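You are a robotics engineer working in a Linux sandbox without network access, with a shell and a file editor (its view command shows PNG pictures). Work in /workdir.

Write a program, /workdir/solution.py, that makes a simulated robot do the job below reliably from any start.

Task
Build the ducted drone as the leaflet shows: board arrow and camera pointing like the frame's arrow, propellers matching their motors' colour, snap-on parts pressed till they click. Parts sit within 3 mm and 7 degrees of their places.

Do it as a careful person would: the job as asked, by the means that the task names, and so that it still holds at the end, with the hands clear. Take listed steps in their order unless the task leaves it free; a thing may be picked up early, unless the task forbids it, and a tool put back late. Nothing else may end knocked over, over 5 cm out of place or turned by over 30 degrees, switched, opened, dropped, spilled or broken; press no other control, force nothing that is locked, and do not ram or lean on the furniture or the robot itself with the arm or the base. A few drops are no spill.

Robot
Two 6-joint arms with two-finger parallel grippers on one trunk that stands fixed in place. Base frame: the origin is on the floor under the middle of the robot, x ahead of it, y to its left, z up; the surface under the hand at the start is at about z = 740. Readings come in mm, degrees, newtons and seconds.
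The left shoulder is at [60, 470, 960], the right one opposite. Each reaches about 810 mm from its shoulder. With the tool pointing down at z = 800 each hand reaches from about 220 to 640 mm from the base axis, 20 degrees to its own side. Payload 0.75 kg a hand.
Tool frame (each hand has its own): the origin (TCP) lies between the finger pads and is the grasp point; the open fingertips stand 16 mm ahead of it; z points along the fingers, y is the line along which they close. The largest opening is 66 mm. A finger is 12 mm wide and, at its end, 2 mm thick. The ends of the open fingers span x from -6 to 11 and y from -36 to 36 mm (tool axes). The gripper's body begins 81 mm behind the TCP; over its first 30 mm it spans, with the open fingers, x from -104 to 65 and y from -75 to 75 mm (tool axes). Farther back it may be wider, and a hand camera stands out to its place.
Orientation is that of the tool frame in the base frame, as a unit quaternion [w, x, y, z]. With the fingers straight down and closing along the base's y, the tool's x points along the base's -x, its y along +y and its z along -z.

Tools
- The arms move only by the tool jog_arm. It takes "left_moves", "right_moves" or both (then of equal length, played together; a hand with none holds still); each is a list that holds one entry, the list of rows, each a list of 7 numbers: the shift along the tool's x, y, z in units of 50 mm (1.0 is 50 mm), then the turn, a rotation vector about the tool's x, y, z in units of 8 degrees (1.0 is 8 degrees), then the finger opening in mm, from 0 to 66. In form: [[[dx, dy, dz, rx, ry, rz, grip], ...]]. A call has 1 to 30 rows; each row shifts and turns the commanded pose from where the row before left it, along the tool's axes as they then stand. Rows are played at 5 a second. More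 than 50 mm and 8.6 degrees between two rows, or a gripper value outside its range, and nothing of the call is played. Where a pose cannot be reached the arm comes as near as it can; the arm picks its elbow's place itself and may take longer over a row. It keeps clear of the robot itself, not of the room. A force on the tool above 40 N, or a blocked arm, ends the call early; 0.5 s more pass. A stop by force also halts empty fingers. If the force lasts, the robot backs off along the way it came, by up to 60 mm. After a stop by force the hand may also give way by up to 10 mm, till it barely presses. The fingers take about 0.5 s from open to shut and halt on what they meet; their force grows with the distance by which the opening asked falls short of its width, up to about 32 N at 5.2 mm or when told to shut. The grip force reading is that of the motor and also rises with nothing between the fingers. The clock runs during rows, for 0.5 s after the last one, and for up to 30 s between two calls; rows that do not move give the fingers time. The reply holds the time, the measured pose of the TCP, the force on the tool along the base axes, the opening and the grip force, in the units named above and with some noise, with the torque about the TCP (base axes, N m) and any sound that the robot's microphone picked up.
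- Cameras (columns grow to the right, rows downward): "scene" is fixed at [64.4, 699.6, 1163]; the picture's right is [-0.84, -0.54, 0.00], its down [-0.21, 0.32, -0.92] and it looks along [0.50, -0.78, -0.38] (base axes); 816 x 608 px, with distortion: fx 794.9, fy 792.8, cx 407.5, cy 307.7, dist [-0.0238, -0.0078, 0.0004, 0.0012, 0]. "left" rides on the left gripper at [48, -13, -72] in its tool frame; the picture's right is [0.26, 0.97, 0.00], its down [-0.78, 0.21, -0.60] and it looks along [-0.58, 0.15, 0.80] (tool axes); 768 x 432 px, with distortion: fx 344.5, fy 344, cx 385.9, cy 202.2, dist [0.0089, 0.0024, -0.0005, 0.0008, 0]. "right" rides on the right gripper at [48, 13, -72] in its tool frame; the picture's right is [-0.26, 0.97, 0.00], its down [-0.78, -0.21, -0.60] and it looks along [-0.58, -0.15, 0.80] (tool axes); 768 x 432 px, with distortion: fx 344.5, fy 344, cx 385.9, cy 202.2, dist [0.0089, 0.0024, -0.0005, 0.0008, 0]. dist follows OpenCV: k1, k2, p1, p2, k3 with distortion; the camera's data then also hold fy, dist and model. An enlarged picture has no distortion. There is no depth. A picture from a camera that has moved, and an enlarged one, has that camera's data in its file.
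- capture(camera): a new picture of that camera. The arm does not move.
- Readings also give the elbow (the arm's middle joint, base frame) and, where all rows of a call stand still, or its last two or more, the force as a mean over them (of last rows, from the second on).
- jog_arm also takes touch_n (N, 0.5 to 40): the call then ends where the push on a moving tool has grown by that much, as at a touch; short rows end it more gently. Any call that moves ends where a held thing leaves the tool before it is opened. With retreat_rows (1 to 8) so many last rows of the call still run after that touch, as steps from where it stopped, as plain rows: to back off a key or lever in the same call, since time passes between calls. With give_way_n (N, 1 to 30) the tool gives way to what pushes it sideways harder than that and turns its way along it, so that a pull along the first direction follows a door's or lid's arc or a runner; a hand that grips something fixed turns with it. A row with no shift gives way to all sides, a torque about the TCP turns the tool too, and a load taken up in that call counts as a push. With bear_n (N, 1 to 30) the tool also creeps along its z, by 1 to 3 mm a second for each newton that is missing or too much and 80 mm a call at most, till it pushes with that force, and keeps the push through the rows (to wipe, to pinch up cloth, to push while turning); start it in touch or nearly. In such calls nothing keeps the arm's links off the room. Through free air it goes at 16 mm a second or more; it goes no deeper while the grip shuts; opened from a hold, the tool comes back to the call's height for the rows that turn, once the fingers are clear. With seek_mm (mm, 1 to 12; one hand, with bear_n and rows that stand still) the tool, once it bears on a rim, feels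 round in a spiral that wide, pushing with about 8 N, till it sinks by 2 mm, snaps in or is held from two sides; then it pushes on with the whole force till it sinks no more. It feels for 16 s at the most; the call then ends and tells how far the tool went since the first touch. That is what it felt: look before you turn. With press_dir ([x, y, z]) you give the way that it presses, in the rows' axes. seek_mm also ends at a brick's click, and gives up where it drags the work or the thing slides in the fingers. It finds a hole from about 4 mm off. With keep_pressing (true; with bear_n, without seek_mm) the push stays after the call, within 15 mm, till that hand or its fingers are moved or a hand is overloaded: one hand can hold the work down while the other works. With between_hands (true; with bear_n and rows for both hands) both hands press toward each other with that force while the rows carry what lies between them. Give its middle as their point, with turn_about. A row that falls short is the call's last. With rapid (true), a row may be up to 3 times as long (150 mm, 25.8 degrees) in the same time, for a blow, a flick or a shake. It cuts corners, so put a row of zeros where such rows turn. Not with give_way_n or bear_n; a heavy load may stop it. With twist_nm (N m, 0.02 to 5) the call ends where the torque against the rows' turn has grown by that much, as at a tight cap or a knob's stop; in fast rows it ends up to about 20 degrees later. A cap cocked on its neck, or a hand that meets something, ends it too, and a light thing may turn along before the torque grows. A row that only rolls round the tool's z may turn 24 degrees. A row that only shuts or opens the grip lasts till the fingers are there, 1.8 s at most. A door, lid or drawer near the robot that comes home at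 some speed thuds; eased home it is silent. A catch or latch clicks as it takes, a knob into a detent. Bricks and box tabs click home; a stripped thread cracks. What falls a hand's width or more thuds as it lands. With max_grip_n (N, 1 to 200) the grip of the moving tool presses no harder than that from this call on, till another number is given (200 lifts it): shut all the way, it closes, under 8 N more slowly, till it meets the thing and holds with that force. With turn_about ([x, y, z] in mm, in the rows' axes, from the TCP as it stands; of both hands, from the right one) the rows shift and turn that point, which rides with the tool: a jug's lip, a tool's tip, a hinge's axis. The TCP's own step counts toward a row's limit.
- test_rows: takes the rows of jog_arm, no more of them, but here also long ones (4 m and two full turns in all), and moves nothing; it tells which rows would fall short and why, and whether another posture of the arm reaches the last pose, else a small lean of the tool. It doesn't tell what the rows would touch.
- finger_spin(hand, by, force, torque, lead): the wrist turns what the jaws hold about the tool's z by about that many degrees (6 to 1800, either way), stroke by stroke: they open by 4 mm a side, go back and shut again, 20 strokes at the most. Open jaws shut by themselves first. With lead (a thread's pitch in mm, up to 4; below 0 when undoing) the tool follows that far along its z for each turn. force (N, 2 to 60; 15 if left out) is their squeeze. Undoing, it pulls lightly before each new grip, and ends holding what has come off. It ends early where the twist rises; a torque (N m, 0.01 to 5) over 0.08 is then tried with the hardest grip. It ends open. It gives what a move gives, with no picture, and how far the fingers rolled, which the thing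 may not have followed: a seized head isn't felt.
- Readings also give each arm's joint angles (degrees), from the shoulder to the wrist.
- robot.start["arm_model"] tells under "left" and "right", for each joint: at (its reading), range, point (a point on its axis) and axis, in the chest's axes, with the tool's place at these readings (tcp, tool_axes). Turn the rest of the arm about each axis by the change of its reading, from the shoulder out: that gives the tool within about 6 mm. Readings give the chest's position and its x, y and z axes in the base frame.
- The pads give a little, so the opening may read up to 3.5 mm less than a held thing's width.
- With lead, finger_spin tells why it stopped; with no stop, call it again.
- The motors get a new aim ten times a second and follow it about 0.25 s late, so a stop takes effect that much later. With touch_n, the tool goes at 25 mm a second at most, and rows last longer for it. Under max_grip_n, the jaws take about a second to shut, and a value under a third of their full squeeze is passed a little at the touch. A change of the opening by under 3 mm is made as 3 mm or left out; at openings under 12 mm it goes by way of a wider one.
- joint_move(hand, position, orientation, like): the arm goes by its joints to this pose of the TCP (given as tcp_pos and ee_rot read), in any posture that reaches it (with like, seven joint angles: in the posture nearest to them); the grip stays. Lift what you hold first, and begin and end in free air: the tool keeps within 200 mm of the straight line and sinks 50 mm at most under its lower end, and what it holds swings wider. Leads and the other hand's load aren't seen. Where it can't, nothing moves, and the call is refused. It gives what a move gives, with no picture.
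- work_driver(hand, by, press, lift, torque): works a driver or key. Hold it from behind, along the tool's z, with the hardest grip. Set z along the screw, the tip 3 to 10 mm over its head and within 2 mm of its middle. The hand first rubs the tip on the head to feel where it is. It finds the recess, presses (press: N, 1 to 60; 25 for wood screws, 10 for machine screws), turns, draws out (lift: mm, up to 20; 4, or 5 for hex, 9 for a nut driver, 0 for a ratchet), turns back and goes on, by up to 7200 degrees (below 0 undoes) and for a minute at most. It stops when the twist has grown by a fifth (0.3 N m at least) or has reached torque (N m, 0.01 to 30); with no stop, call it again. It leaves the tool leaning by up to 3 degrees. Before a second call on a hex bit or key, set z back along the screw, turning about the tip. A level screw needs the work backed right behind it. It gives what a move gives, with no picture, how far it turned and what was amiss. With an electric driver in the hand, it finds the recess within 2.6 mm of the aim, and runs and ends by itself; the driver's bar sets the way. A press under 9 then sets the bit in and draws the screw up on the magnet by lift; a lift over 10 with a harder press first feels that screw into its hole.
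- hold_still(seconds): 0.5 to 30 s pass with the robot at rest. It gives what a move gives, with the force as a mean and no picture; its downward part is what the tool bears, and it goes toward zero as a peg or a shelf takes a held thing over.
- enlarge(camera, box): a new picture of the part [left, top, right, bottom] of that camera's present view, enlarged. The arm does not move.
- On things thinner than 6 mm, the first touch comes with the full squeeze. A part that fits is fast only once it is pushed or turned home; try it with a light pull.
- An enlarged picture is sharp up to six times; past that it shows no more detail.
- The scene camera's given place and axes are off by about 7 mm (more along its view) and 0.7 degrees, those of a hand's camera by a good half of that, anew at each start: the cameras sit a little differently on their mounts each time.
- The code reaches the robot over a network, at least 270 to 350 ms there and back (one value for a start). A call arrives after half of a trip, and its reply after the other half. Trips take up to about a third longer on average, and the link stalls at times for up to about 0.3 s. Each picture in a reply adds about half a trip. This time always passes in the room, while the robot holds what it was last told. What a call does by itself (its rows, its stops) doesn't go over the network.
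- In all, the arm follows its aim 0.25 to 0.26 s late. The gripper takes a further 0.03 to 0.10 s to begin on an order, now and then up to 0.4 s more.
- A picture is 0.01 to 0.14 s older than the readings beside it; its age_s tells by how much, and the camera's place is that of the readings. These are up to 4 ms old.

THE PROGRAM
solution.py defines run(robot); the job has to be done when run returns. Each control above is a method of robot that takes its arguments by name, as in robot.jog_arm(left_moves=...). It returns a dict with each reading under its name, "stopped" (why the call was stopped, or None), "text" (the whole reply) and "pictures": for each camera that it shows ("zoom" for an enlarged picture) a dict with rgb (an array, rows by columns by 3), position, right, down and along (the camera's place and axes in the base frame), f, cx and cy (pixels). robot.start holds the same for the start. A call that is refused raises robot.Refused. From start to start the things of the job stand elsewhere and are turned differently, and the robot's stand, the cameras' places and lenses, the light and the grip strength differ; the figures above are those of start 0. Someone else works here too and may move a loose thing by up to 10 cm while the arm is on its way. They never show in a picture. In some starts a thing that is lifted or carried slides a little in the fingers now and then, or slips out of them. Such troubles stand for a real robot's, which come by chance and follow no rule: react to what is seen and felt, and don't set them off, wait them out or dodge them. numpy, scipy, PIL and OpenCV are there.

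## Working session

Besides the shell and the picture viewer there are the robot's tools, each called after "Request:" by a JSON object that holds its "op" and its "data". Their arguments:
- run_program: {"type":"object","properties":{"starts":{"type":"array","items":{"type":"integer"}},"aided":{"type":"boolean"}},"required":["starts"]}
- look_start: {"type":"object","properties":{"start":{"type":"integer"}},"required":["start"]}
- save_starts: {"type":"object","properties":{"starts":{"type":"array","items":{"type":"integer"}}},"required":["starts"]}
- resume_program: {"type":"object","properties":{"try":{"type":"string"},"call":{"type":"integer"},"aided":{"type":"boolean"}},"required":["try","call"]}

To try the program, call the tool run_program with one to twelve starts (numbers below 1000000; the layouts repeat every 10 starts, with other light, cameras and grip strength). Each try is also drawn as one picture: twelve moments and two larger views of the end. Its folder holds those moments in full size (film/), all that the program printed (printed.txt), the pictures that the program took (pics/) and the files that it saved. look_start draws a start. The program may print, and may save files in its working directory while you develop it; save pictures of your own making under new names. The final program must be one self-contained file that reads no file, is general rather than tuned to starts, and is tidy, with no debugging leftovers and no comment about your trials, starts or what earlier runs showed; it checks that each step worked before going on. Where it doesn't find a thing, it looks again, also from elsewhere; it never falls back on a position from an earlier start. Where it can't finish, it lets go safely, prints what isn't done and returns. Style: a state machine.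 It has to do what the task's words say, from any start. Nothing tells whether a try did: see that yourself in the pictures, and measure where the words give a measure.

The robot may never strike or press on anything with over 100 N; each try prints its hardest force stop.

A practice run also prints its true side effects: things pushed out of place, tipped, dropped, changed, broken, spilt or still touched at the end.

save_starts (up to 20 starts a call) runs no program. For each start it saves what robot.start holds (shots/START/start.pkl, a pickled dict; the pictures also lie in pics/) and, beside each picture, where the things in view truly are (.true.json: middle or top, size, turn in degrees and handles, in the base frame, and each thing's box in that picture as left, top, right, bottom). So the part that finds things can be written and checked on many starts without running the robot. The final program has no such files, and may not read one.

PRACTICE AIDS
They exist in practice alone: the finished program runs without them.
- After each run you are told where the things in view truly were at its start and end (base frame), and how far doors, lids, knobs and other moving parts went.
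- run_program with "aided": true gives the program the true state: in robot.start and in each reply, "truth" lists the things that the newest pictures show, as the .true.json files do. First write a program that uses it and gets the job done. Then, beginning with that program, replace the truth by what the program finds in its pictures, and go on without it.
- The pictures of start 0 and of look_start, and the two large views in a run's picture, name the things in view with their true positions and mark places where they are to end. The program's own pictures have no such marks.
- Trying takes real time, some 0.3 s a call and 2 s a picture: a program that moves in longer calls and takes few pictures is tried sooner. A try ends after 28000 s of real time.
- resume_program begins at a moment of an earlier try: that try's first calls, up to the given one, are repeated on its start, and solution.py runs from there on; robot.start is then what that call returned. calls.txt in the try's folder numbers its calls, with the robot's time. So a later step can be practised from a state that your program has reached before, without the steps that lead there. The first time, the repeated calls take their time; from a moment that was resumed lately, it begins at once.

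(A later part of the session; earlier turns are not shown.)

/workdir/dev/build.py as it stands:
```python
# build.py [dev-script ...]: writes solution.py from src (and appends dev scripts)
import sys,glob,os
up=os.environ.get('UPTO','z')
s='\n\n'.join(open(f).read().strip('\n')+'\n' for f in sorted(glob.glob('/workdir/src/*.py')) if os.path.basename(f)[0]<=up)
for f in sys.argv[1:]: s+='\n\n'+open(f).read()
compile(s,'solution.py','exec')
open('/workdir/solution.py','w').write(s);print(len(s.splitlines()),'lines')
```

```bash
cd /workdir; for s in 8 4 18 7; do echo "== $s"; grep  "SHIFT\|REVIEW\|PUT_AWAY\|APPROACH" runs/032_start$s/log.txt | cut -c1-70 | head -11 | tr '\n' ';' | sed 's/ t=[0-9.]* cpu=[0-9]*//g'; echo; done; grep -h -B2 "Setback: the fingers did not" runs/032_*/log.txt runs/031_start7/log.txt runs/028_*/log.txt | cut -c1-260
```

```text
== 8
SHIFT [ 469.77 -291.22  740.04] (455, -405);APPROACH c61 right frame at [ 535.96 -112.93] roll 1 lea;APPROACH c106 right flight board at [ 549.28 -438.93] r;APPROACH c166 right canopy at [ 685.53 -410.64] roll 14;APPROACH c210 right canopy at [ 559.99 -449.85] roll 14;APPROACH c270 right duct at [ 625.45 -291.73] roll 121 ;PUT_AWAY c333 ;REVIEW c358 ;APPROACH c363 right duct at [ 380.13 -330.62] roll 1 le;APPROACH c404 right duct at [ 469.48 -288.78] roll 20 l;APPROACH c469 right duct at [ 379.37 -361.22] roll 1 le;
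== 4
SHIFT [ 466.86 -283.7   740.01] (455, -405);APPROACH c93 right frame at [529.13 -82.89] roll 22 lea;APPROACH c135 right flight board at [ 465.01 -416.31] r;APPROACH c178 right flight board at [ 470.29 -490.69] r;APPROACH c239 right canopy at [ 636.4  -393.73] roll 1 ;APPROACH c301 right duct at [ 455. -405.] roll -4 lean ;APPROACH c307 right duct at [ 465.78 -281.84] roll -78 ;APPROACH c372 left duct at [476.27 105.06] roll 40 lean;APPROACH c415 right duct at [319.24   0.35] roll -18 le;APPROACH c481 right duct at [ 654.22 -261.61] roll -60 ;APPROACH c536 right duct at [ 560.44 -302.05] roll 29 l;
== 18
SHIFT [ 468.55 -291.45  740.04] (455, -405);APPROACH c63 right frame at [ 536.49 -114.07] roll 1 lea;APPROACH c109 right flight board at [ 548.94 -439.27] r;APPROACH c169 right canopy at [ 684.9  -411.24] roll 15;APPROACH c194 right canopy at [ 684.83 -411.31] roll -1;APPROACH c240 right canopy at [ 559.75 -459.91] roll 14;APPROACH c311 right duct at [ 625.47 -291.45] roll 121 ;PUT_AWAY c373 ;REVIEW c398 ;APPROACH c403 right duct at [ 380.79 -330.66] roll 0 le;APPROACH c442 right duct at [ 469.06 -290.  ] roll 20 l;
== 7
SHIFT [ 418.8  -257.58  740.  ] (430, -352);APPROACH c62 right frame at [ 584.96 -108.42] roll 20 le;REVIEW c117 ;REVIEW c119 ;APPROACH c127 right duct at [ 410.88 -264.16] roll 5 le;APPROACH c167 right frame at [ 414.57 -173.29] roll -4 ;APPROACH c179 right frame at [ 448.76 -261.59] roll 64;APPROACH c230 right flight board at [ 494.12 -430.38] ;APPROACH c290 right canopy at [ 643.57 -354.65] roll 5;APPROACH c335 right canopy at [ 529.58 -311.51] roll 5;APPROACH c396 right duct at [ 439.21 -361.36] roll -34;
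   glide to 12.0 c178: 25.5(-0.1,0.8) 23.9(0.2,0.6) 22.1(0.1,0.4) 20.2(-1.5,0.2) 19.8(-1.3,0.2) 16.6(0.1,-0.2) 14.1(-1.2,-0.8) 14.0(-1.5,-0.8) 14.0(-2.8,-0.6) 11.3(-1.8,-0.9) ang [-0.3   0.53 -0.46]
   glide to 0.0 c187: 11.3(-1.8,-0.9) 9.9(-1.3,-0.3) 8.1(-0.9,-0.9) 4.4(0.7,-0.4) 1.5(2.2,0.8) -2.2(2.5,0.5) ang [-0.23  0.19 -0.32]
Setback: the fingers did not get down round the canopy
--
   glide to 12.0 c405: 26.4(0.6,-5.0) 24.0(0.5,-4.9) 21.0(-0.3,-4.2) 19.0(-0.4,-4.0) 18.0(-0.6,-3.8) 16.0(-0.3,-3.0) 13.7(0.3,-2.7) 11.2(0.3,-2.3) ang [ 0.02 -0.34  0.02]
   glide to 0.0 c412: 11.2(0.3,-2.3) 10.0(-0.3,-2.3) 8.1(-0.7,-2.1) 6.3(0.0,-1.9) 4.6(0.7,-1.9) 2.8(1.3,-1.6) 0.0(2.2,-1.2) ang [ 0.   -0.34  0.01]
Setback: the fingers did not get down round the duct
--
   glide to 12.0 c1413: 25.9(1.6,-1.0) 26.0(1.2,-1.1) 24.1(1.7,-0.5) 24.3(1.9,0.5) 24.4(0.1,0.5) 24.4(-0.9,0.6) ang [0.01 0.15 1.97]
   glide to 0.0 c1418: 24.4(-0.9,0.6) 24.3(-2.3,0.5) 20.4(-0.7,-0.0) 17.1(0.7,-0.6) 17.0(-0.3,-0.2) 15.9(-0.6,-0.3) 11.9(1.5,-0.7) 10.3(1.4,-0.2) 10.1(1.3,0.6) 10.1(0.2,0.5) 10.0(-0.2,0.5) ang [-0.42  0.41  1.94]
Setback: the fingers did not get down round the antenna
--
   glide to 12.0 c311: 26.6(1.3,-0.3) 25.3(-1.5,-0.1) 25.1(-1.5,0.3) 23.8(-1.4,0.7) 23.8(-2.2,0.5) 20.5(-1.6,0.2) 20.2(-1.6,0.2) 19.5(-2.5,0.3) 17.1(-1.9,0.0) 14.4(-1.5,-0.2) 12.5(-0.3,-0.6) ang [-0.02  0.57 -0.27]
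   glide to 0.0 c321: 12.5(-0.3,-0.6) 11.5(-0.7,-0.2) 8.5(0.5,0.1) 2.7(4.2,-0.4) -0.1(2.6,-0.5) ang [ 0.    0.12 -0.39]
Setback: the fingers did not get down round the canopy
--
   glide to 12.0 c504: 24.2(3.6,-3.0) 22.9(3.7,-2.1) 23.2(3.4,-0.3) 23.3(1.7,0.2) 22.8(1.0,0.3) ang [ 0.19 -0.05 -0.16]
   glide to 0.0 c508: 22.8(1.0,0.3) 22.6(0.8,0.3) 22.6(0.9,0.3) 22.5(0.5,0.3) 22.5(-0.7,0.3) ang [-0.23  0.16 -0.17]
Setback: the fingers did not get down round the duct
--
   glide to 12.0 c1263: 26.2(0.7,-1.8) 24.7(0.8,-2.0) 25.0(0.3,-0.3) 24.5(-0.1,-0.2) 24.5(-0.4,0.0) ang [ 0.51  0.26 -0.55]
   glide to 0.0 c1267: 24.5(-0.4,0.0) 20.8(-0.3,0.6) 20.3(-0.9,0.6) 19.2(-1.0,0.9) 15.3(1.1,0.2) 14.2(1.0,0.4) 14.2(1.2,0.5) 13.8(-0.1,0.2) 13.4(-1.8,0.3) ang [-0.17  0.71 -0.52]
Setback: the fingers did not get down round the antenna
--
   glide to 12.0 c1322: 22.1(6.8,1.7) 19.7(2.0,1.5) 18.6(0.4,0.1) 16.6(0.3,0.4) 15.1(0.3,-0.3) 15.1(-0.1,-0.5) 10.1(1.4,-0.1) ang [-0.31 -0.73 -0.  ]
   glide to 0.0 c1328: 10.1(1.4,-0.1) 8.1(-0.0,-0.2) 7.3(-0.5,0.1) 4.0(-0.5,0.1) 4.1(-1.2,-0.3) 3.5(-1.5,-0.6) 3.1(-1.5,-0.8) ang [-0.13 -0.3  -0.  ]
Setback: the fingers did not get down round the antenna
```

```bash
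cd /workdir && python3 dev/build.py && wc solution.py && awk 'length>120' solution.py | wc -l && python3 -c "import ast;ast.parse(open('solution.py').read())" && grep -n "truth\|open(\|x_log\|pickle\|imwrite" solution.py; ls runs | tail -20
```

```text
2315 lines
  2315  14265 115879 solution.py
0
029_start104
029_start105
029_start106
029_start107
029_start108
029_start109
029_start113
029_start115
030_start108
030_start109
031_start4
031_start5
031_start6
031_start7
031_start8
031_start9
032_start18
032_start4
032_start7
032_start8
```

Request:
{"op": "run_program", "data": {"starts": [120,121,122,123,124,125,126,127,128,129,138,139]}}

```text
start 120: the program ran to its end; ended at 1990 s after 1297 calls; force stops 0; side effects: none; picture: runs/033_start120/film.png
truly, at the start (base frame, mm): ducted drone frame middle [528.0, -92.0, 756.0], turned -90.0 degrees; flight board middle [426.0, -342.0, 746.0], turned -57.0 degrees; propeller duct middle [377.0, 72.0, 753.0], turned -97.0 degrees; propeller duct middle [385.0, -189.0, 753.0], turned -73.0 degrees; propeller duct middle [618.0, -285.0, 753.0], turned -90.0 degrees; propeller duct middle [545.0, 60.0, 753.0], turned -61.0 degrees; push-on propeller middle [428.0, 254.0, 748.0], turned -90.0 degrees; push-on propeller middle [579.0, 239.0, 748.0], turned -93.0 degrees; push-on propeller middle [636.0, 209.0, 748.0], turned -112.0 degrees; push-on propeller middle [521.0, 200.0, 748.0], turned -127.0 degrees; camera canopy middle [683.0, -406.0, 754.0], turned -90.0 degrees; clip-in battery middle [515.0, -414.0, 749.0], turned -4.0 degrees; video antenna middle [708.0, 199.0, 762.0], turned -86.0 degrees; thumb nut middle [450.0, 337.0, 746.0], turned -90.0 degrees; thumb nut middle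 [508.0, 337.0, 746.0], turned -90.0 degrees; spacer middle [450.0, 387.0, 752.0], turned -90.0 degrees
truly, at the end (base frame, mm): ducted drone frame middle [420.0, -170.0, 756.0], turned -52.0 degrees; propeller duct middle [499.0, -182.0, 760.0], turned -141.0 degrees; propeller duct middle [414.0, -249.0, 760.0], turned -52.0 degrees; propeller duct middle [342.0, -158.0, 760.0], turned 39.0 degrees; propeller duct middle [427.0, -91.0, 760.0], turned -141.0 degrees; push-on propeller middle [342.0, -158.0, 772.0], turned 128.0 degrees; push-on propeller middle [427.0, -91.0, 772.0], turned 129.0 degrees; push-on propeller middle [499.0, -182.0, 772.0], turned 128.0 degrees; push-on propeller middle [414.0, -249.0, 772.0], turned 129.0 degrees; camera canopy middle [420.0, -170.0, 762.0], turned -52.0 degrees; clip-in battery middle [420.0, -170.0, 780.0], turned -52.0 degrees; video antenna middle [459.0, -139.0, 770.0], turned -176.0 degrees; spacer middle [450.0, 387.0, 752.0], turned -90.0 degrees; thumb nut middle [450.0, 337.0, 746.0], turned -90.0 degrees; top plate middle [480.0, 475.0, 748.0], turned -95.0 degrees; spacer middle [508.0, 387.0, 752.0], turned -90.0 degrees
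The drone is built.

start 121: the program ran to its end; ended at 2007 s after 1261 calls; force stops 0; side effects: none; picture: runs/033_start121/film.png
truly, at the start (base frame, mm): ducted drone frame middle [569.0, -67.0, 756.0], turned -87.0 degrees; flight board middle [467.0, -438.0, 746.0], turned -65.0 degrees; propeller duct middle [441.0, 78.0, 753.0], turned -105.0 degrees; propeller duct middle [453.0, -256.0, 753.0], turned -80.0 degrees; propeller duct middle [599.0, -266.0, 753.0], turned -89.0 degrees; propeller duct middle [566.0, 97.0, 753.0], turned -68.0 degrees; push-on propeller middle [455.0, 263.0, 748.0], turned -86.0 degrees; push-on propeller middle [580.0, 255.0, 748.0], turned -115.0 degrees; push-on propeller middle [660.0, 179.0, 748.0], turned -108.0 degrees; push-on propeller middle [421.0, 207.0, 748.0], turned -87.0 degrees; camera canopy middle [583.0, -395.0, 754.0], turned -110.0 degrees; clip-in battery middle [502.0, -362.0, 749.0], turned 16.0 degrees; video antenna middle [722.0, 244.0, 762.0], turned -120.0 degrees; thumb nut middle [450.0, 337.0, 746.0], turned -90.0 degrees; spacer middle [450.0, 387.0, 752.0], turned -90.0 degrees; thumb nut middle [508.0, 337.0, 746.0], turned -90.0 degrees
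truly, at the end (base frame, mm): ducted drone frame middle [411.0, -177.0, 756.0], turned -50.0 degrees; propeller duct middle [490.0, -186.0, 760.0], turned -140.0 degrees; propeller duct middle [407.0, -256.0, 760.0], turned -50.0 degrees; propeller duct middle [332.0, -167.0, 760.0], turned -50.0 degrees; propeller duct middle [415.0, -98.0, 760.0], turned -140.0 degrees; push-on propeller middle [332.0, -167.0, 772.0], turned 130.0 degrees; push-on propeller middle [415.0, -98.0, 772.0], turned 131.0 degrees; push-on propeller middle [490.0, -186.0, 772.0], turned 130.0 degrees; push-on propeller middle [407.0, -256.0, 772.0], turned 130.0 degrees; camera canopy middle [410.0, -177.0, 762.0], turned -50.0 degrees; clip-in battery middle [411.0, -177.0, 780.0], turned 130.0 degrees; video antenna middle [448.0, -145.0, 770.0], turned 145.0 degrees; spacer middle [450.0, 387.0, 752.0], turned -90.0 degrees; thumb nut middle [450.0, 337.0, 746.0], turned -90.0 degrees; top plate middle [480.0, 475.0, 748.0], turned -95.0 degrees; spacer middle [508.0, 387.0, 752.0], turned -90.0 degrees
The drone is built.

start 122: the program ran to its end; ended at 1909 s after 1272 calls; force stops 0; side effects: none; picture: runs/033_start122/film.png
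truly, at the start (base frame, mm): ducted drone frame middle [555.0, -118.0, 756.0], turned -95.0 degrees; flight board middle [468.0, -388.0, 746.0], turned -72.0 degrees; propeller duct middle [367.0, 0.0, 753.0], turned -73.0 degrees; propeller duct middle [372.0, -217.0, 753.0], turned -120.0 degrees; propeller duct middle [634.0, -310.0, 753.0], turned -91.0 degrees; propeller duct middle [654.0, 93.0, 753.0], turned -80.0 degrees; push-on propeller middle [460.0, 124.0, 748.0], turned -79.0 degrees; push-on propeller middle [676.0, 214.0, 748.0], turned -81.0 degrees; push-on propeller middle [601.0, 208.0, 748.0], turned -79.0 degrees; push-on propeller middle [462.0, 218.0, 748.0], turned -67.0 degrees; camera canopy middle [631.0, -398.0, 754.0], turned -104.0 degrees; clip-in battery middle [530.0, -399.0, 749.0], turned -4.0 degrees; video antenna middle [570.0, 135.0, 762.0], turned -122.0 degrees; motor arm middle [450.0, 875.0, 760.0], turned 90.0 degrees; motor arm middle [518.0, 893.0, 760.0], turned -90.0 degrees; bottom plate middle [549.0, 665.0, 765.0], turned -90.0 degrees
truly, at the end (base frame, mm): ducted drone frame middle [421.0, -176.0, 756.0], turned -51.0 degrees; propeller duct middle [416.0, -255.0, 760.0], turned -51.0 degrees; propeller duct middle [342.0, -166.0, 760.0], turned -141.0 degrees; propeller duct middle [499.0, -187.0, 760.0], turned -141.0 degrees; propeller duct middle [425.0, -97.0, 760.0], turned 130.0 degrees; push-on propeller middle [342.0, -166.0, 772.0], turned 129.0 degrees; push-on propeller middle [425.0, -97.0, 772.0], turned 130.0 degrees; push-on propeller middle [499.0, -187.0, 772.0], turned 129.0 degrees; push-on propeller middle [416.0, -255.0, 772.0], turned 130.0 degrees; camera canopy middle [420.0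, -177.0, 762.0], turned -51.0 degrees; clip-in battery middle [421.0, -176.0, 780.0], turned 129.0 degrees; video antenna middle [458.0, -145.0, 770.0], turned 115.0 degrees; spacer middle [450.0, 387.0, 752.0], turned -90.0 degrees; thumb nut middle [450.0, 337.0, 746.0], turned -90.0 degrees; top plate middle [480.0, 475.0, 748.0], turned -95.0 degrees; spacer middle [508.0, 387.0, 752.0], turned -90.0 degrees
The drone is built.

start 123: the program ran to its end; ended at 1996 s after 1305 calls; force stops 0; side effects: none; picture: runs/033_start123/film.png
truly, at the start (base frame, mm): ducted drone frame middle [566.0, -56.0, 756.0], turned -108.0 degrees; flight board middle [449.0, -356.0, 746.0], turned -84.0 degrees; propeller duct middle [393.0, 67.0, 753.0], turned -92.0 degrees; propeller duct middle [394.0, -173.0, 753.0], turned -57.0 degrees; propeller duct middle [592.0, -249.0, 753.0], turned -116.0 degrees; propeller duct middle [630.0, 99.0, 753.0], turned -86.0 degrees; push-on propeller middle [452.0, 166.0, 748.0], turned -107.0 degrees; push-on propeller middle [579.0, 246.0, 748.0], turned -106.0 degrees; push-on propeller middle [644.0, 218.0, 748.0], turned -102.0 degrees; push-on propeller middle [530.0, 141.0, 748.0], turned -76.0 degrees; camera canopy middle [614.0, -356.0, 754.0], turned -102.0 degrees; clip-in battery middle [527.0, -423.0, 749.0], turned -10.0 degrees; video antenna middle [712.0, 208.0, 762.0], turned -76.0 degrees; thumb nut middle [450.0, 337.0, 746.0], turned -90.0 degrees
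truly, at the end (base frame, mm): ducted drone frame middle [415.0, -177.0, 756.0], turned -50.0 degrees; propeller duct middle [494.0, -187.0, 760.0], turned -141.0 degrees; propeller duct middle [411.0, -256.0, 760.0], turned -50.0 degrees; propeller duct middle [337.0, -167.0, 760.0], turned -141.0 degrees; propeller duct middle [420.0, -98.0, 760.0], turned -140.0 degrees; push-on propeller middle [337.0, -167.0, 772.0], turned 129.0 degrees; push-on propeller middle [411.0, -256.0, 772.0], turned 130.0 degrees; push-on propeller middle [494.0, -187.0, 772.0], turned 129.0 degrees; push-on propeller middle [420.0, -98.0, 772.0], turned 130.0 degrees; camera canopy middle [415.0, -177.0, 762.0], turned -50.0 degrees; clip-in battery middle [415.0, -177.0, 780.0], turned -50.0 degrees; video antenna middle [453.0, -145.0, 770.0], turned 173.0 degrees; thumb nut middle [450.0, 337.0, 746.0], turned -90.0 degrees; top plate middle [480.0, 475.0, 748.0], turned -95.0 degrees; thumb nut middle [508.0, 337.0, 746.0], turned -90.0 degrees; spacer middle [566.0, 387.0, 752.0], turned -90.0 degrees
Setback: the fingers did not get down round the green propeller
Setback: the fingers did not get down round the antenna
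The drone is built.

start 124: the program ran to its end; ended at 1949 s after 1296 calls; force stops 0; side effects: none; picture: runs/033_start124/film.png
truly, at the start (base frame, mm): ducted drone frame middle [531.0, -91.0, 756.0], turned -72.0 degrees; flight board middle [461.0, -423.0, 746.0], turned -55.0 degrees; propeller duct middle [477.0, 100.0, 753.0], turned -82.0 degrees; propeller duct middle [462.0, -289.0, 753.0], turned -76.0 degrees; propeller duct middle [652.0, -268.0, 753.0], turned -99.0 degrees; propeller duct middle [649.0, 67.0, 753.0], turned -80.0 degrees; push-on propeller middle [353.0, 142.0, 748.0], turned -113.0 degrees; push-on propeller middle [456.0, 228.0, 748.0], turned -74.0 degrees; push-on propeller middle [649.0, 202.0, 748.0], turned -79.0 degrees; push-on propeller middle [553.0, 250.0, 748.0], turned -71.0 degrees; camera canopy middle [632.0, -401.0, 754.0], turned -84.0 degrees; clip-in battery middle [520.0, -418.0, 749.0], turned 7.0 degrees; video antenna middle [553.0, 145.0, 762.0], turned -69.0 degrees; thumb nut middle [450.0, 337.0, 746.0], turned -90.0 degrees; thumb nut middle [508.0, 337.0, 746.0], turned -90.0 degrees; spacer middle [450.0, 387.0, 752.0], turned -90.0 degrees
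truly, at the end (base frame, mm): ducted drone frame middle [415.0, -171.0, 756.0], turned -49.0 degrees; propeller duct middle [337.0, -162.0, 760.0], turned -140.0 degrees; propeller duct middle [412.0, -251.0, 760.0], turned -50.0 degrees; propeller duct middle [494.0, -180.0, 760.0], turned -50.0 degrees; propeller duct middle [419.0, -92.0, 760.0], turned -140.0 degrees; push-on propeller middle [337.0, -162.0, 772.0], turned 130.0 degrees; push-on propeller middle [412.0, -251.0, 772.0], turned 130.0 degrees; push-on propeller middle [494.0, -180.0, 772.0], turned 130.0 degrees; push-on propeller middle [419.0, -92.0, 772.0], turned 131.0 degrees; camera canopy middle [415.0, -172.0, 762.0], turned -50.0 degrees; clip-in battery middle [415.0, -171.0, 780.0], turned 130.0 degrees; video antenna middle [453.0, -140.0, 770.0], turned -109.0 degrees; spacer middle [450.0, 387.0, 752.0], turned -90.0 degrees; thumb nut middle [450.0, 337.0, 746.0], turned -90.0 degrees; top plate middle [480.0, 475.0, 748.0], turned -95.0 degrees; spacer middle [508.0, 387.0, 752.0], turned -90.0 degrees
The drone is built.

start 125: the program ran to its end; ended at 1989 s after 1333 calls; force stops 0; side effects: none; picture: runs/033_start125/film.png
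truly, at the start (base frame, mm): ducted drone frame middle [561.0, -122.0, 756.0], turned -91.0 degrees; flight board middle [324.0, -356.0, 746.0], turned -79.0 degrees; propeller duct middle [398.0, 54.0, 753.0], turned -67.0 degrees; propeller duct middle [402.0, -255.0, 753.0], turned -68.0 degrees; propeller duct middle [578.0, -258.0, 753.0], turned -92.0 degrees; propeller duct middle [520.0, 81.0, 753.0], turned -76.0 degrees; push-on propeller middle [322.0, 196.0, 748.0], turned -50.0 degrees; push-on propeller middle [607.0, 242.0, 748.0], turned -98.0 degrees; push-on propeller middle [612.0, 90.0, 748.0], turned -101.0 degrees; push-on propeller middle [479.0, 225.0, 748.0], turned -109.0 degrees; camera canopy middle [610.0, -416.0, 754.0], turned -89.0 degrees; clip-in battery middle [547.0, -366.0, 749.0], turned 6.0 degrees; video antenna middle [662.0, 257.0, 762.0], turned -63.0 degrees; thumb nut middle [450.0, 337.0, 746.0], turned -90.0 degrees; thumb nut middle [508.0, 337.0, 746.0], turned -90.0 degrees; spacer middle [450.0, 387.0, 752.0], turned -90.0 degrees
truly, at the end (base frame, mm): ducted drone frame middle [421.0, -171.0, 756.0], turned -53.0 degrees; propeller duct middle [499.0, -185.0, 760.0], turned -143.0 degrees; propeller duct middle [343.0, -157.0, 760.0], turned -53.0 degrees; propeller duct middle [412.0, -250.0, 760.0], turned -53.0 degrees; propeller duct middle [429.0, -93.0, 760.0], turned -143.0 degrees; push-on propeller middle [343.0, -157.0, 772.0], turned 127.0 degrees; push-on propeller middle [429.0, -93.0, 772.0], turned 128.0 degrees; push-on propeller middle [499.0, -185.0, 772.0], turned 127.0 degrees; push-on propeller middle [412.0, -250.0, 772.0], turned 127.0 degrees; camera canopy middle [420.0, -172.0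, 762.0], turned -53.0 degrees; clip-in battery middle [421.0, -171.0, 780.0], turned -53.0 degrees; video antenna middle [460.0, -142.0, 770.0], turned -127.0 degrees; spacer middle [450.0, 387.0, 752.0], turned -90.0 degrees; thumb nut middle [450.0, 337.0, 746.0], turned -90.0 degrees; top plate middle [480.0, 475.0, 748.0], turned -95.0 degrees; spacer middle [508.0, 387.0, 752.0], turned -90.0 degrees
The drone is built.

start 126: the program ran to its end; ended at 2145 s after 1412 calls; force stops 0; side effects: none; picture: runs/033_start126/film.png
truly, at the start (base frame, mm): ducted drone frame middle [524.0, -111.0, 756.0], turned -86.0 degrees; flight board middle [324.0, -291.0, 746.0], turned -79.0 degrees; propeller duct middle [439.0, 102.0, 753.0], turned -65.0 degrees; propeller duct middle [490.0, -264.0, 753.0], turned -66.0 degrees; propeller duct middle [676.0, -264.0, 753.0], turned -98.0 degrees; propeller duct middle [573.0, 108.0, 753.0], turned -103.0 degrees; push-on propeller middle [358.0, 222.0, 748.0], turned -91.0 degrees; push-on propeller middle [571.0, 213.0, 748.0], turned -90.0 degrees; push-on propeller middle [620.0, 216.0, 748.0], turned -89.0 degrees; push-on propeller middle [468.0, 240.0, 748.0], turned -101.0 degrees; camera canopy middle [607.0, -360.0, 754.0], turned -82.0 degrees; clip-in battery middle [504.0, -418.0, 749.0], turned -13.0 degrees; video antenna middle [678.0, 191.0, 762.0], turned -68.0 degrees; thumb nut middle [450.0, 337.0, 746.0], turned -90.0 degrees; thumb nut middle [508.0, 337.0, 746.0], turned -90.0 degrees; spacer middle [450.0, 387.0, 752.0], turned -90.0 degrees
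truly, at the end (base frame, mm): ducted drone frame middle [416.0, -173.0, 756.0], turned -50.0 degrees; propeller duct middle [338.0, -164.0, 760.0], turned -140.0 degrees; propeller duct middle [413.0, -252.0, 760.0], turned -50.0 degrees; propeller duct middle [420.0, -94.0, 760.0], turned -50.0 degrees; propeller duct middle [495.0, -182.0, 760.0], turned -140.0 degrees; push-on propeller middle [338.0, -164.0, 772.0], turned 130.0 degrees; push-on propeller middle [420.0, -94.0, 772.0], turned 131.0 degrees; push-on propeller middle [495.0, -182.0, 772.0], turned 130.0 degrees; push-on propeller middle [413.0, -252.0, 772.0], turned 131.0 degrees; camera canopy middle [416.0, -174.0, 762.0], turned -50.0 degrees; clip-in battery middle [416.0, -173.0, 780.0], turned -50.0 degrees; video antenna middle [454.0, -141.0, 770.0], turned 175.0 degrees; spacer middle [450.0, 387.0, 752.0], turned -90.0 degrees; thumb nut middle [450.0, 337.0, 746.0], turned -90.0 degrees; top plate middle [480.0, 475.0, 748.0], turned -95.0 degrees; spacer middle [508.0, 387.0, 752.0], turned -90.0 degrees
The drone is built.

start 127: the program ran to its end; ended at 1975 s after 1344 calls; force stops 0; side effects: none; picture: runs/033_start127/film.png
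truly, at the start (base frame, mm): ducted drone frame middle [587.0, -107.0, 756.0], turned -75.0 degrees; flight board middle [496.0, -429.0, 746.0], turned -104.0 degrees; propeller duct middle [500.0, 65.0, 753.0], turned -112.0 degrees; propeller duct middle [418.0, -257.0, 753.0], turned -114.0 degrees; propeller duct middle [624.0, -265.0, 753.0], turned -96.0 degrees; propeller duct middle [637.0, 60.0, 753.0], turned -92.0 degrees; push-on propeller middle [423.0, 239.0, 748.0], turned -111.0 degrees; push-on propeller middle [553.0, 258.0, 748.0], turned -78.0 degrees; push-on propeller middle [623.0, 240.0, 748.0], turned -67.0 degrees; push-on propeller middle [501.0, 195.0, 748.0], turned -111.0 degrees; camera canopy middle [645.0, -353.0, 754.0], turned -84.0 degrees; clip-in battery middle [553.0, -395.0, 749.0], turned 25.0 degrees; video antenna middle [656.0, 176.0, 762.0], turned -118.0 degrees; thumb nut middle [450.0, 337.0, 746.0], turned -90.0 degrees
truly, at the end (base frame, mm): ducted drone frame middle [413.0, -175.0, 756.0], turned -49.0 degrees; propeller duct middle [491.0, -183.0, 760.0], turned -139.0 degrees; propeller duct middle [410.0, -254.0, 760.0], turned -139.0 degrees; propeller duct middle [334.0, -166.0, 760.0], turned 130.0 degrees; propeller duct middle [416.0, -96.0, 760.0], turned -139.0 degrees; push-on propeller middle [334.0, -166.0, 772.0], turned 130.0 degrees; push-on propeller middle [416.0, -96.0, 772.0], turned 132.0 degrees; push-on propeller middle [491.0, -183.0, 772.0], turned 130.0 degrees; push-on propeller middle [410.0, -254.0, 772.0], turned 131.0 degrees; camera canopy middle [412.0, -175.0, 762.0], turned -49.0 degrees; clip-in battery middle [413.0, -175.0, 780.0], turned 131.0 degrees; video antenna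 middle [450.0, -143.0, 770.0], turned 176.0 degrees; spacer middle [450.0, 387.0, 752.0], turned -90.0 degrees; thumb nut middle [450.0, 337.0, 746.0], turned -90.0 degrees; top plate middle [480.0, 475.0, 748.0], turned -95.0 degrees; spacer middle [508.0, 387.0, 752.0], turned -90.0 degrees
Setback: the fingers did not get down round the antenna
The drone is built.

start 128: the program ran to its end; ended at 2112 s after 1408 calls; force stops 0; side effects: none; picture: runs/033_start128/film.png
truly, at the start (base frame, mm): ducted drone frame middle [539.0, -114.0, 756.0], turned -54.0 degrees; flight board middle [550.0, -440.0, 746.0], turned -94.0 degrees; propeller duct middle [501.0, 55.0, 753.0], turned -80.0 degrees; propeller duct middle [469.0, -291.0, 753.0], turned -85.0 degrees; propeller duct middle [629.0, -292.0, 753.0], turned -104.0 degrees; propeller duct middle [637.0, 71.0, 753.0], turned -101.0 degrees; push-on propeller middle [395.0, 112.0, 748.0], turned -84.0 degrees; push-on propeller middle [443.0, 215.0, 748.0], turned -103.0 degrees; push-on propeller middle [672.0, 192.0, 748.0], turned -103.0 degrees; push-on propeller middle [527.0, 164.0, 748.0], turned -99.0 degrees; camera canopy middle [685.0, -413.0, 754.0], turned -99.0 degrees; clip-in battery middle [546.0, -369.0, 749.0], turned 1.0 degrees; video antenna middle [601.0, 145.0, 762.0], turned -78.0 degrees; thumb nut middle [450.0, 337.0, 746.0], turned -90.0 degrees; thumb nut middle [508.0, 337.0, 746.0], turned -90.0 degrees; spacer middle [450.0, 387.0, 752.0], turned -90.0 degrees
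truly, at the end (base frame, mm): ducted drone frame middle [414.0, -176.0, 756.0], turned -50.0 degrees; propeller duct middle [493.0, -185.0, 760.0], turned -49.0 degrees; propeller duct middle [410.0, -255.0, 760.0], turned -49.0 degrees; propeller duct middle [335.0, -167.0, 760.0], turned 40.0 degrees; propeller duct middle [418.0, -97.0, 760.0], turned 130.0 degrees; push-on propeller middle [335.0, -167.0, 772.0], turned 130.0 degrees; push-on propeller middle [410.0, -255.0, 772.0], turned 131.0 degrees; push-on propeller middle [493.0, -185.0, 772.0], turned 130.0 degrees; push-on propeller middle [418.0, -97.0, 772.0], turned 131.0 degrees; camera canopy middle [414.0, -176.0, 762.0], turned -50.0 degrees; clip-in battery middle [414.0, -176.0, 780.0], turned -49.0 degrees; video antenna middle [451.0, -144.0, 770.0], turned -154.0 degrees; spacer middle [450.0, 387.0, 752.0], turned -90.0 degrees; thumb nut middle [450.0, 337.0, 746.0], turned -90.0 degrees; top plate middle [480.0, 475.0, 748.0], turned -95.0 degrees; thumb nut middle [508.0, 337.0, 746.0], turned -90.0 degrees
Setback: the arm was stopped: stopped in row 12 (right hand): the held thing left the tool; the commanded pose is now the measured one
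The drone is built.

start 129: the program ran to its end; ended at 2082 s after 1369 calls; force stops 0; side effects: none; picture: runs/033_start129/film.png
truly, at the start (base frame, mm): ducted drone frame middle [568.0, -104.0, 756.0], turned -106.0 degrees; flight board middle [365.0, -378.0, 746.0], turned -47.0 degrees; propeller duct middle [471.0, 88.0, 753.0], turned -68.0 degrees; propeller duct middle [407.0, -259.0, 753.0], turned -86.0 degrees; propeller duct middle [528.0, -268.0, 753.0], turned -51.0 degrees; propeller duct middle [602.0, 115.0, 753.0], turned -91.0 degrees; push-on propeller middle [368.0, 140.0, 748.0], turned -123.0 degrees; push-on propeller middle [549.0, 214.0, 748.0], turned -94.0 degrees; push-on propeller middle [605.0, 228.0, 748.0], turned -94.0 degrees; push-on propeller middle [466.0, 208.0, 748.0], turned -112.0 degrees; camera canopy middle [720.0, -379.0, 754.0], turned -77.0 degrees; clip-in battery middle [543.0, -429.0, 749.0], turned 13.0 degrees; video antenna middle [663.0, 228.0, 762.0], turned -118.0 degrees; motor arm middle [450.0, 875.0, 760.0], turned 90.0 degrees; motor arm middle [518.0, 893.0, 760.0], turned -90.0 degrees; bottom plate middle [549.0, 665.0, 765.0], turned -90.0 degrees
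truly, at the end (base frame, mm): ducted drone frame middle [412.0, -164.0, 756.0], turned -50.0 degrees; propeller duct middle [491.0, -173.0, 760.0], turned -139.0 degrees; propeller duct middle [333.0, -154.0, 760.0], turned -49.0 degrees; propeller duct middle [408.0, -243.0, 760.0], turned -49.0 degrees; propeller duct middle [416.0, -85.0, 760.0], turned -49.0 degrees; push-on propeller middle [333.0, -154.0, 772.0], turned 130.0 degrees; push-on propeller middle [416.0, -85.0, 772.0], turned 131.0 degrees; push-on propeller middle [491.0, -173.0, 772.0], turned 130.0 degrees; push-on propeller middle [408.0, -243.0, 772.0], turned 131.0 degrees; camera canopy middle [411.0, -164.0, 762.0], turned -50.0 degrees; clip-in battery middle [412.0, -164.0, 780.0], turned 131.0 degrees; video antenna middle [449.0, -132.0, 770.0], turned 157.0 degrees; spacer middle [450.0, 387.0, 752.0], turned -90.0 degrees; thumb nut middle [450.0, 337.0, 746.0], turned -90.0 degrees; top plate middle [480.0, 475.0, 748.0], turned -95.0 degrees; spacer middle [508.0, 387.0, 752.0], turned -90.0 degrees
The drone is built.

start 138: the program ran to its end; ended at 1948 s after 1305 calls; force stops 0; side effects: none; picture: runs/033_start138/film.png
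truly, at the start (base frame, mm): ducted drone frame middle [539.0, -114.0, 756.0], turned -54.0 degrees; flight board middle [550.0, -440.0, 746.0], turned -94.0 degrees; propeller duct middle [501.0, 55.0, 753.0], turned -80.0 degrees; propeller duct middle [469.0, -291.0, 753.0], turned -85.0 degrees; propeller duct middle [629.0, -292.0, 753.0], turned -104.0 degrees; propeller duct middle [637.0, 71.0, 753.0], turned -101.0 degrees; push-on propeller middle [395.0, 112.0, 748.0], turned -84.0 degrees; push-on propeller middle [443.0, 215.0, 748.0], turned -103.0 degrees; push-on propeller middle [672.0, 192.0, 748.0], turned -103.0 degrees; push-on propeller middle [527.0, 164.0, 748.0], turned -99.0 degrees; camera canopy middle [685.0, -413.0, 754.0], turned -99.0 degrees; clip-in battery middle [546.0, -369.0, 749.0], turned 1.0 degrees; video antenna middle [601.0, 145.0, 762.0], turned -78.0 degrees; thumb nut middle [450.0, 337.0, 746.0], turned -90.0 degrees; thumb nut middle [508.0, 337.0, 746.0], turned -90.0 degrees; spacer middle [450.0, 387.0, 752.0], turned -90.0 degrees
truly, at the end (base frame, mm): ducted drone frame middle [416.0, -173.0, 756.0], turned -50.0 degrees; propeller duct middle [495.0, -183.0, 760.0], turned -50.0 degrees; propeller duct middle [412.0, -252.0, 760.0], turned -50.0 degrees; propeller duct middle [338.0, -162.0, 760.0], turned 130.0 degrees; propeller duct middle [421.0, -93.0, 760.0], turned 130.0 degrees; push-on propeller middle [338.0, -162.0, 772.0], turned 129.0 degrees; push-on propeller middle [412.0, -252.0, 772.0], turned 130.0 degrees; push-on propeller middle [495.0, -183.0, 772.0], turned 129.0 degrees; push-on propeller middle [421.0, -93.0, 772.0], turned 130.0 degrees; camera canopy middle [416.0,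 -173.0, 762.0], turned -50.0 degrees; clip-in battery middle [416.0, -173.0, 780.0], turned -50.0 degrees; video antenna middle [454.0, -141.0, 770.0], turned -84.0 degrees; spacer middle [450.0, 387.0, 752.0], turned -90.0 degrees; thumb nut middle [450.0, 337.0, 746.0], turned -90.0 degrees; top plate middle [480.0, 475.0, 748.0], turned -95.0 degrees; spacer middle [508.0, 387.0, 752.0], turned -90.0 degrees
The drone is built.

start 139: the program ran to its end; ended at 1996 s after 1360 calls; force stops 0; side effects: none; picture: runs/033_start139/film.png
truly, at the start (base frame, mm): ducted drone frame middle [568.0, -104.0, 756.0], turned -106.0 degrees; flight board middle [365.0, -378.0, 746.0], turned -47.0 degrees; propeller duct middle [471.0, 88.0, 753.0], turned -68.0 degrees; propeller duct middle [407.0, -259.0, 753.0], turned -86.0 degrees; propeller duct middle [528.0, -268.0, 753.0], turned -51.0 degrees; propeller duct middle [602.0, 115.0, 753.0], turned -91.0 degrees; push-on propeller middle [368.0, 140.0, 748.0], turned -123.0 degrees; push-on propeller middle [549.0, 214.0, 748.0], turned -94.0 degrees; push-on propeller middle [605.0, 228.0, 748.0], turned -94.0 degrees; push-on propeller middle [466.0, 208.0, 748.0], turned -112.0 degrees; camera canopy middle [720.0, -379.0, 754.0], turned -77.0 degrees; clip-in battery middle [543.0, -429.0, 749.0], turned 13.0 degrees; video antenna middle [663.0, 228.0, 762.0], turned -118.0 degrees; thumb nut middle [450.0, 337.0, 746.0], turned -90.0 degrees; thumb nut middle [508.0, 337.0, 746.0], turned -90.0 degrees; spacer middle [450.0, 387.0, 752.0], turned -90.0 degrees
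truly, at the end (base frame, mm): ducted drone frame middle [408.0, -168.0, 756.0], turned -51.0 degrees; propeller duct middle [486.0, -179.0, 760.0], turned -141.0 degrees; propeller duct middle [329.0, -158.0, 760.0], turned -51.0 degrees; propeller duct middle [403.0, -247.0, 760.0], turned -50.0 degrees; propeller duct middle [413.0, -89.0, 760.0], turned -50.0 degrees; push-on propeller middle [329.0, -158.0, 772.0], turned 130.0 degrees; push-on propeller middle [413.0, -89.0, 772.0], turned 131.0 degrees; push-on propeller middle [486.0, -179.0, 772.0], turned 129.0 degrees; push-on propeller middle [403.0, -247.0, 772.0], turned 130.0 degrees; camera canopy middle [407.0, -169.0, 762.0], turned -51.0 degrees; clip-in battery middle [408.0, -168.0, 780.0], turned 130.0 degrees; video antenna middle [446.0, -137.0, 770.0], turned 145.0 degrees; spacer middle [450.0, 387.0, 752.0], turned -90.0 degrees; thumb nut middle [450.0, 337.0, 746.0], turned -90.0 degrees; top plate middle [480.0, 475.0, 748.0], turned -95.0 degrees; spacer middle [508.0, 387.0, 752.0], turned -90.0 degrees
The drone is built.
```

View /workdir/runs/033_start128/film.png

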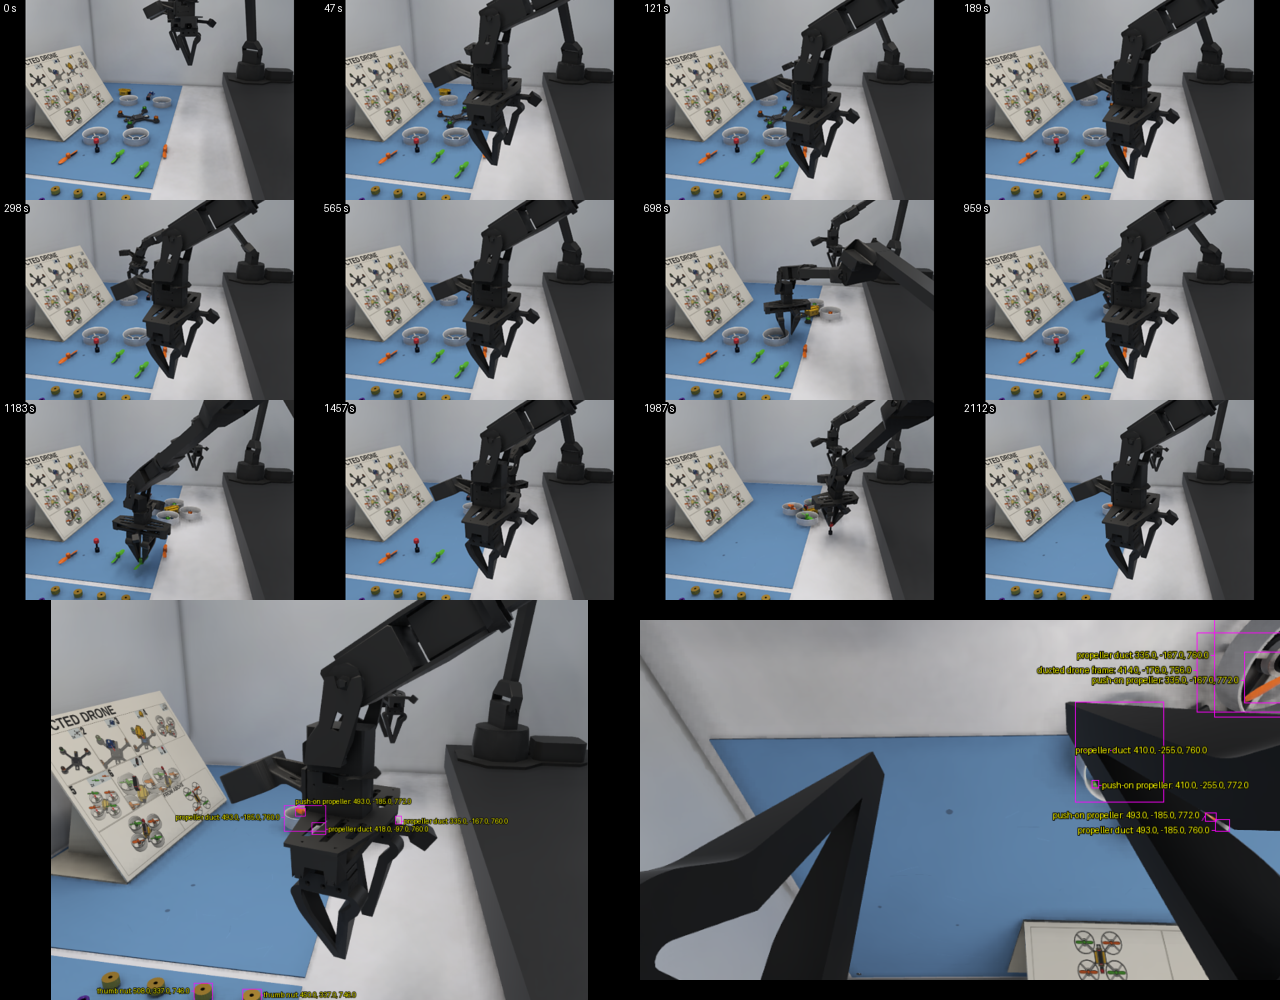

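```bash
cd /workdir; cat dev/sheet.py; ls runs/033_start128; ls runs/033_start128/pics | wc -l; ls runs/033_start128/pics | tail -8; head -5 runs/033_start128/calls.txt; for s in 120 121 122 123 124 125 126 127 128 129 138 139; do echo $s $(ls runs/033_start$s/pics/*.png | wc -l) $(cat runs/033_start$s/printed.txt | tr '\n' '|'); done
```

```text
# sheet.py out run first last cols width [step]: the pictures of a try between two calls, numbered
import sys,glob,os,cv2,numpy as np
out,run,a,b,cols,w=sys.argv[1],sys.argv[2],*map(int,sys.argv[3:7]);st=int(sys.argv[7]) if len(sys.argv)>7 else 1
fs=sorted(glob.glob(f'runs/{run}/pics/*_zoom.png'),key=lambda f:int(os.path.basename(f).split('_')[0]))
fs=[f for f in fs if a<=int(os.path.basename(f).split('_')[0])<=b][::st]
h=w*9//16;W=np.zeros((h*((len(fs)+cols-1)//cols),w*cols,3),np.uint8)
for k,f in enumerate(fs):
    i=cv2.resize(cv2.imread(f),(w,h),interpolation=cv2.INTER_AREA)
    cv2.putText(i,os.path.basename(f).split('_')[0],(3,16),0,0.55,(0,0,255),2)
    W[k//cols*h:k//cols*h+h,k%cols*w:k%cols*w+w]=i
cv2.imwrite(out,W);print(len(fs))
calls.txt
film
film.png
pics
printed.txt
solution.py
442
963_zoom.json
963_zoom.png
980_zoom.json
980_zoom.png
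985_zoom.json
985_zoom.png
988_zoom.json
988_zoom.png
1 2.0 s joint_move
2 4.3 s jog_arm
3 4.6 s enlarge
4 7.2 s jog_arm
5 7.5 s enlarge
120 205 The drone is built.|
121 208 The drone is built.|
122 228 The drone is built.|
123 219 Setback: the fingers did not get down round the green propeller|Setback: the fingers did not get down round the antenna|The drone is built.|
124 204 The drone is built.|
125 232 The drone is built.|
126 246 The drone is built.|
127 217 Setback: the fingers did not get down round the antenna|The drone is built.|
128 221 Setback: the arm was stopped: stopped in row 12 (right hand): the held thing left the tool; the commanded pose is now the measured one|The drone is built.|
129 241 The drone is built.|
138 211 The drone is built.|
139 223 The drone is built.|
```

```bash
cd /workdir; cat > dev/lastpics.py <<'E'
# lastpics.py out run-prefix nth-from-end...: the last pictures of every try of a run
import sys,glob,os,cv2,numpy as np
out,pre=sys.argv[1:3];ks=[int(k) for k in sys.argv[3:]]
T=[]
for r in sorted(glob.glob(f'runs/{pre}_start*')):
    fs=sorted(glob.glob(f'{r}/pics/*_zoom.png'),key=lambda f:int(os.path.basename(f).split('_')[0]))
    for k in ks:
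        f=fs[-k];i=cv2.resize(cv2.imread(f),(512,288),interpolation=cv2.INTER_AREA)
        cv2.putText(i,r.split('start')[1]+':'+os.path.basename(f).split('_')[0],(3,18),0,0.6,(0,0,255),2);T.append(i)
c=3
while len(T)%c:T.append(T[0]*0)
cv2.imwrite(out,np.vstack([np.hstack(T[i:i+c]) for i in range(0,len(T),c)]))
E
python3 dev/lastpics.py /tmp/l1.png 033 1; python3 dev/lastpics.py /tmp/l2.png 033 2
```

```text
(no output)
```

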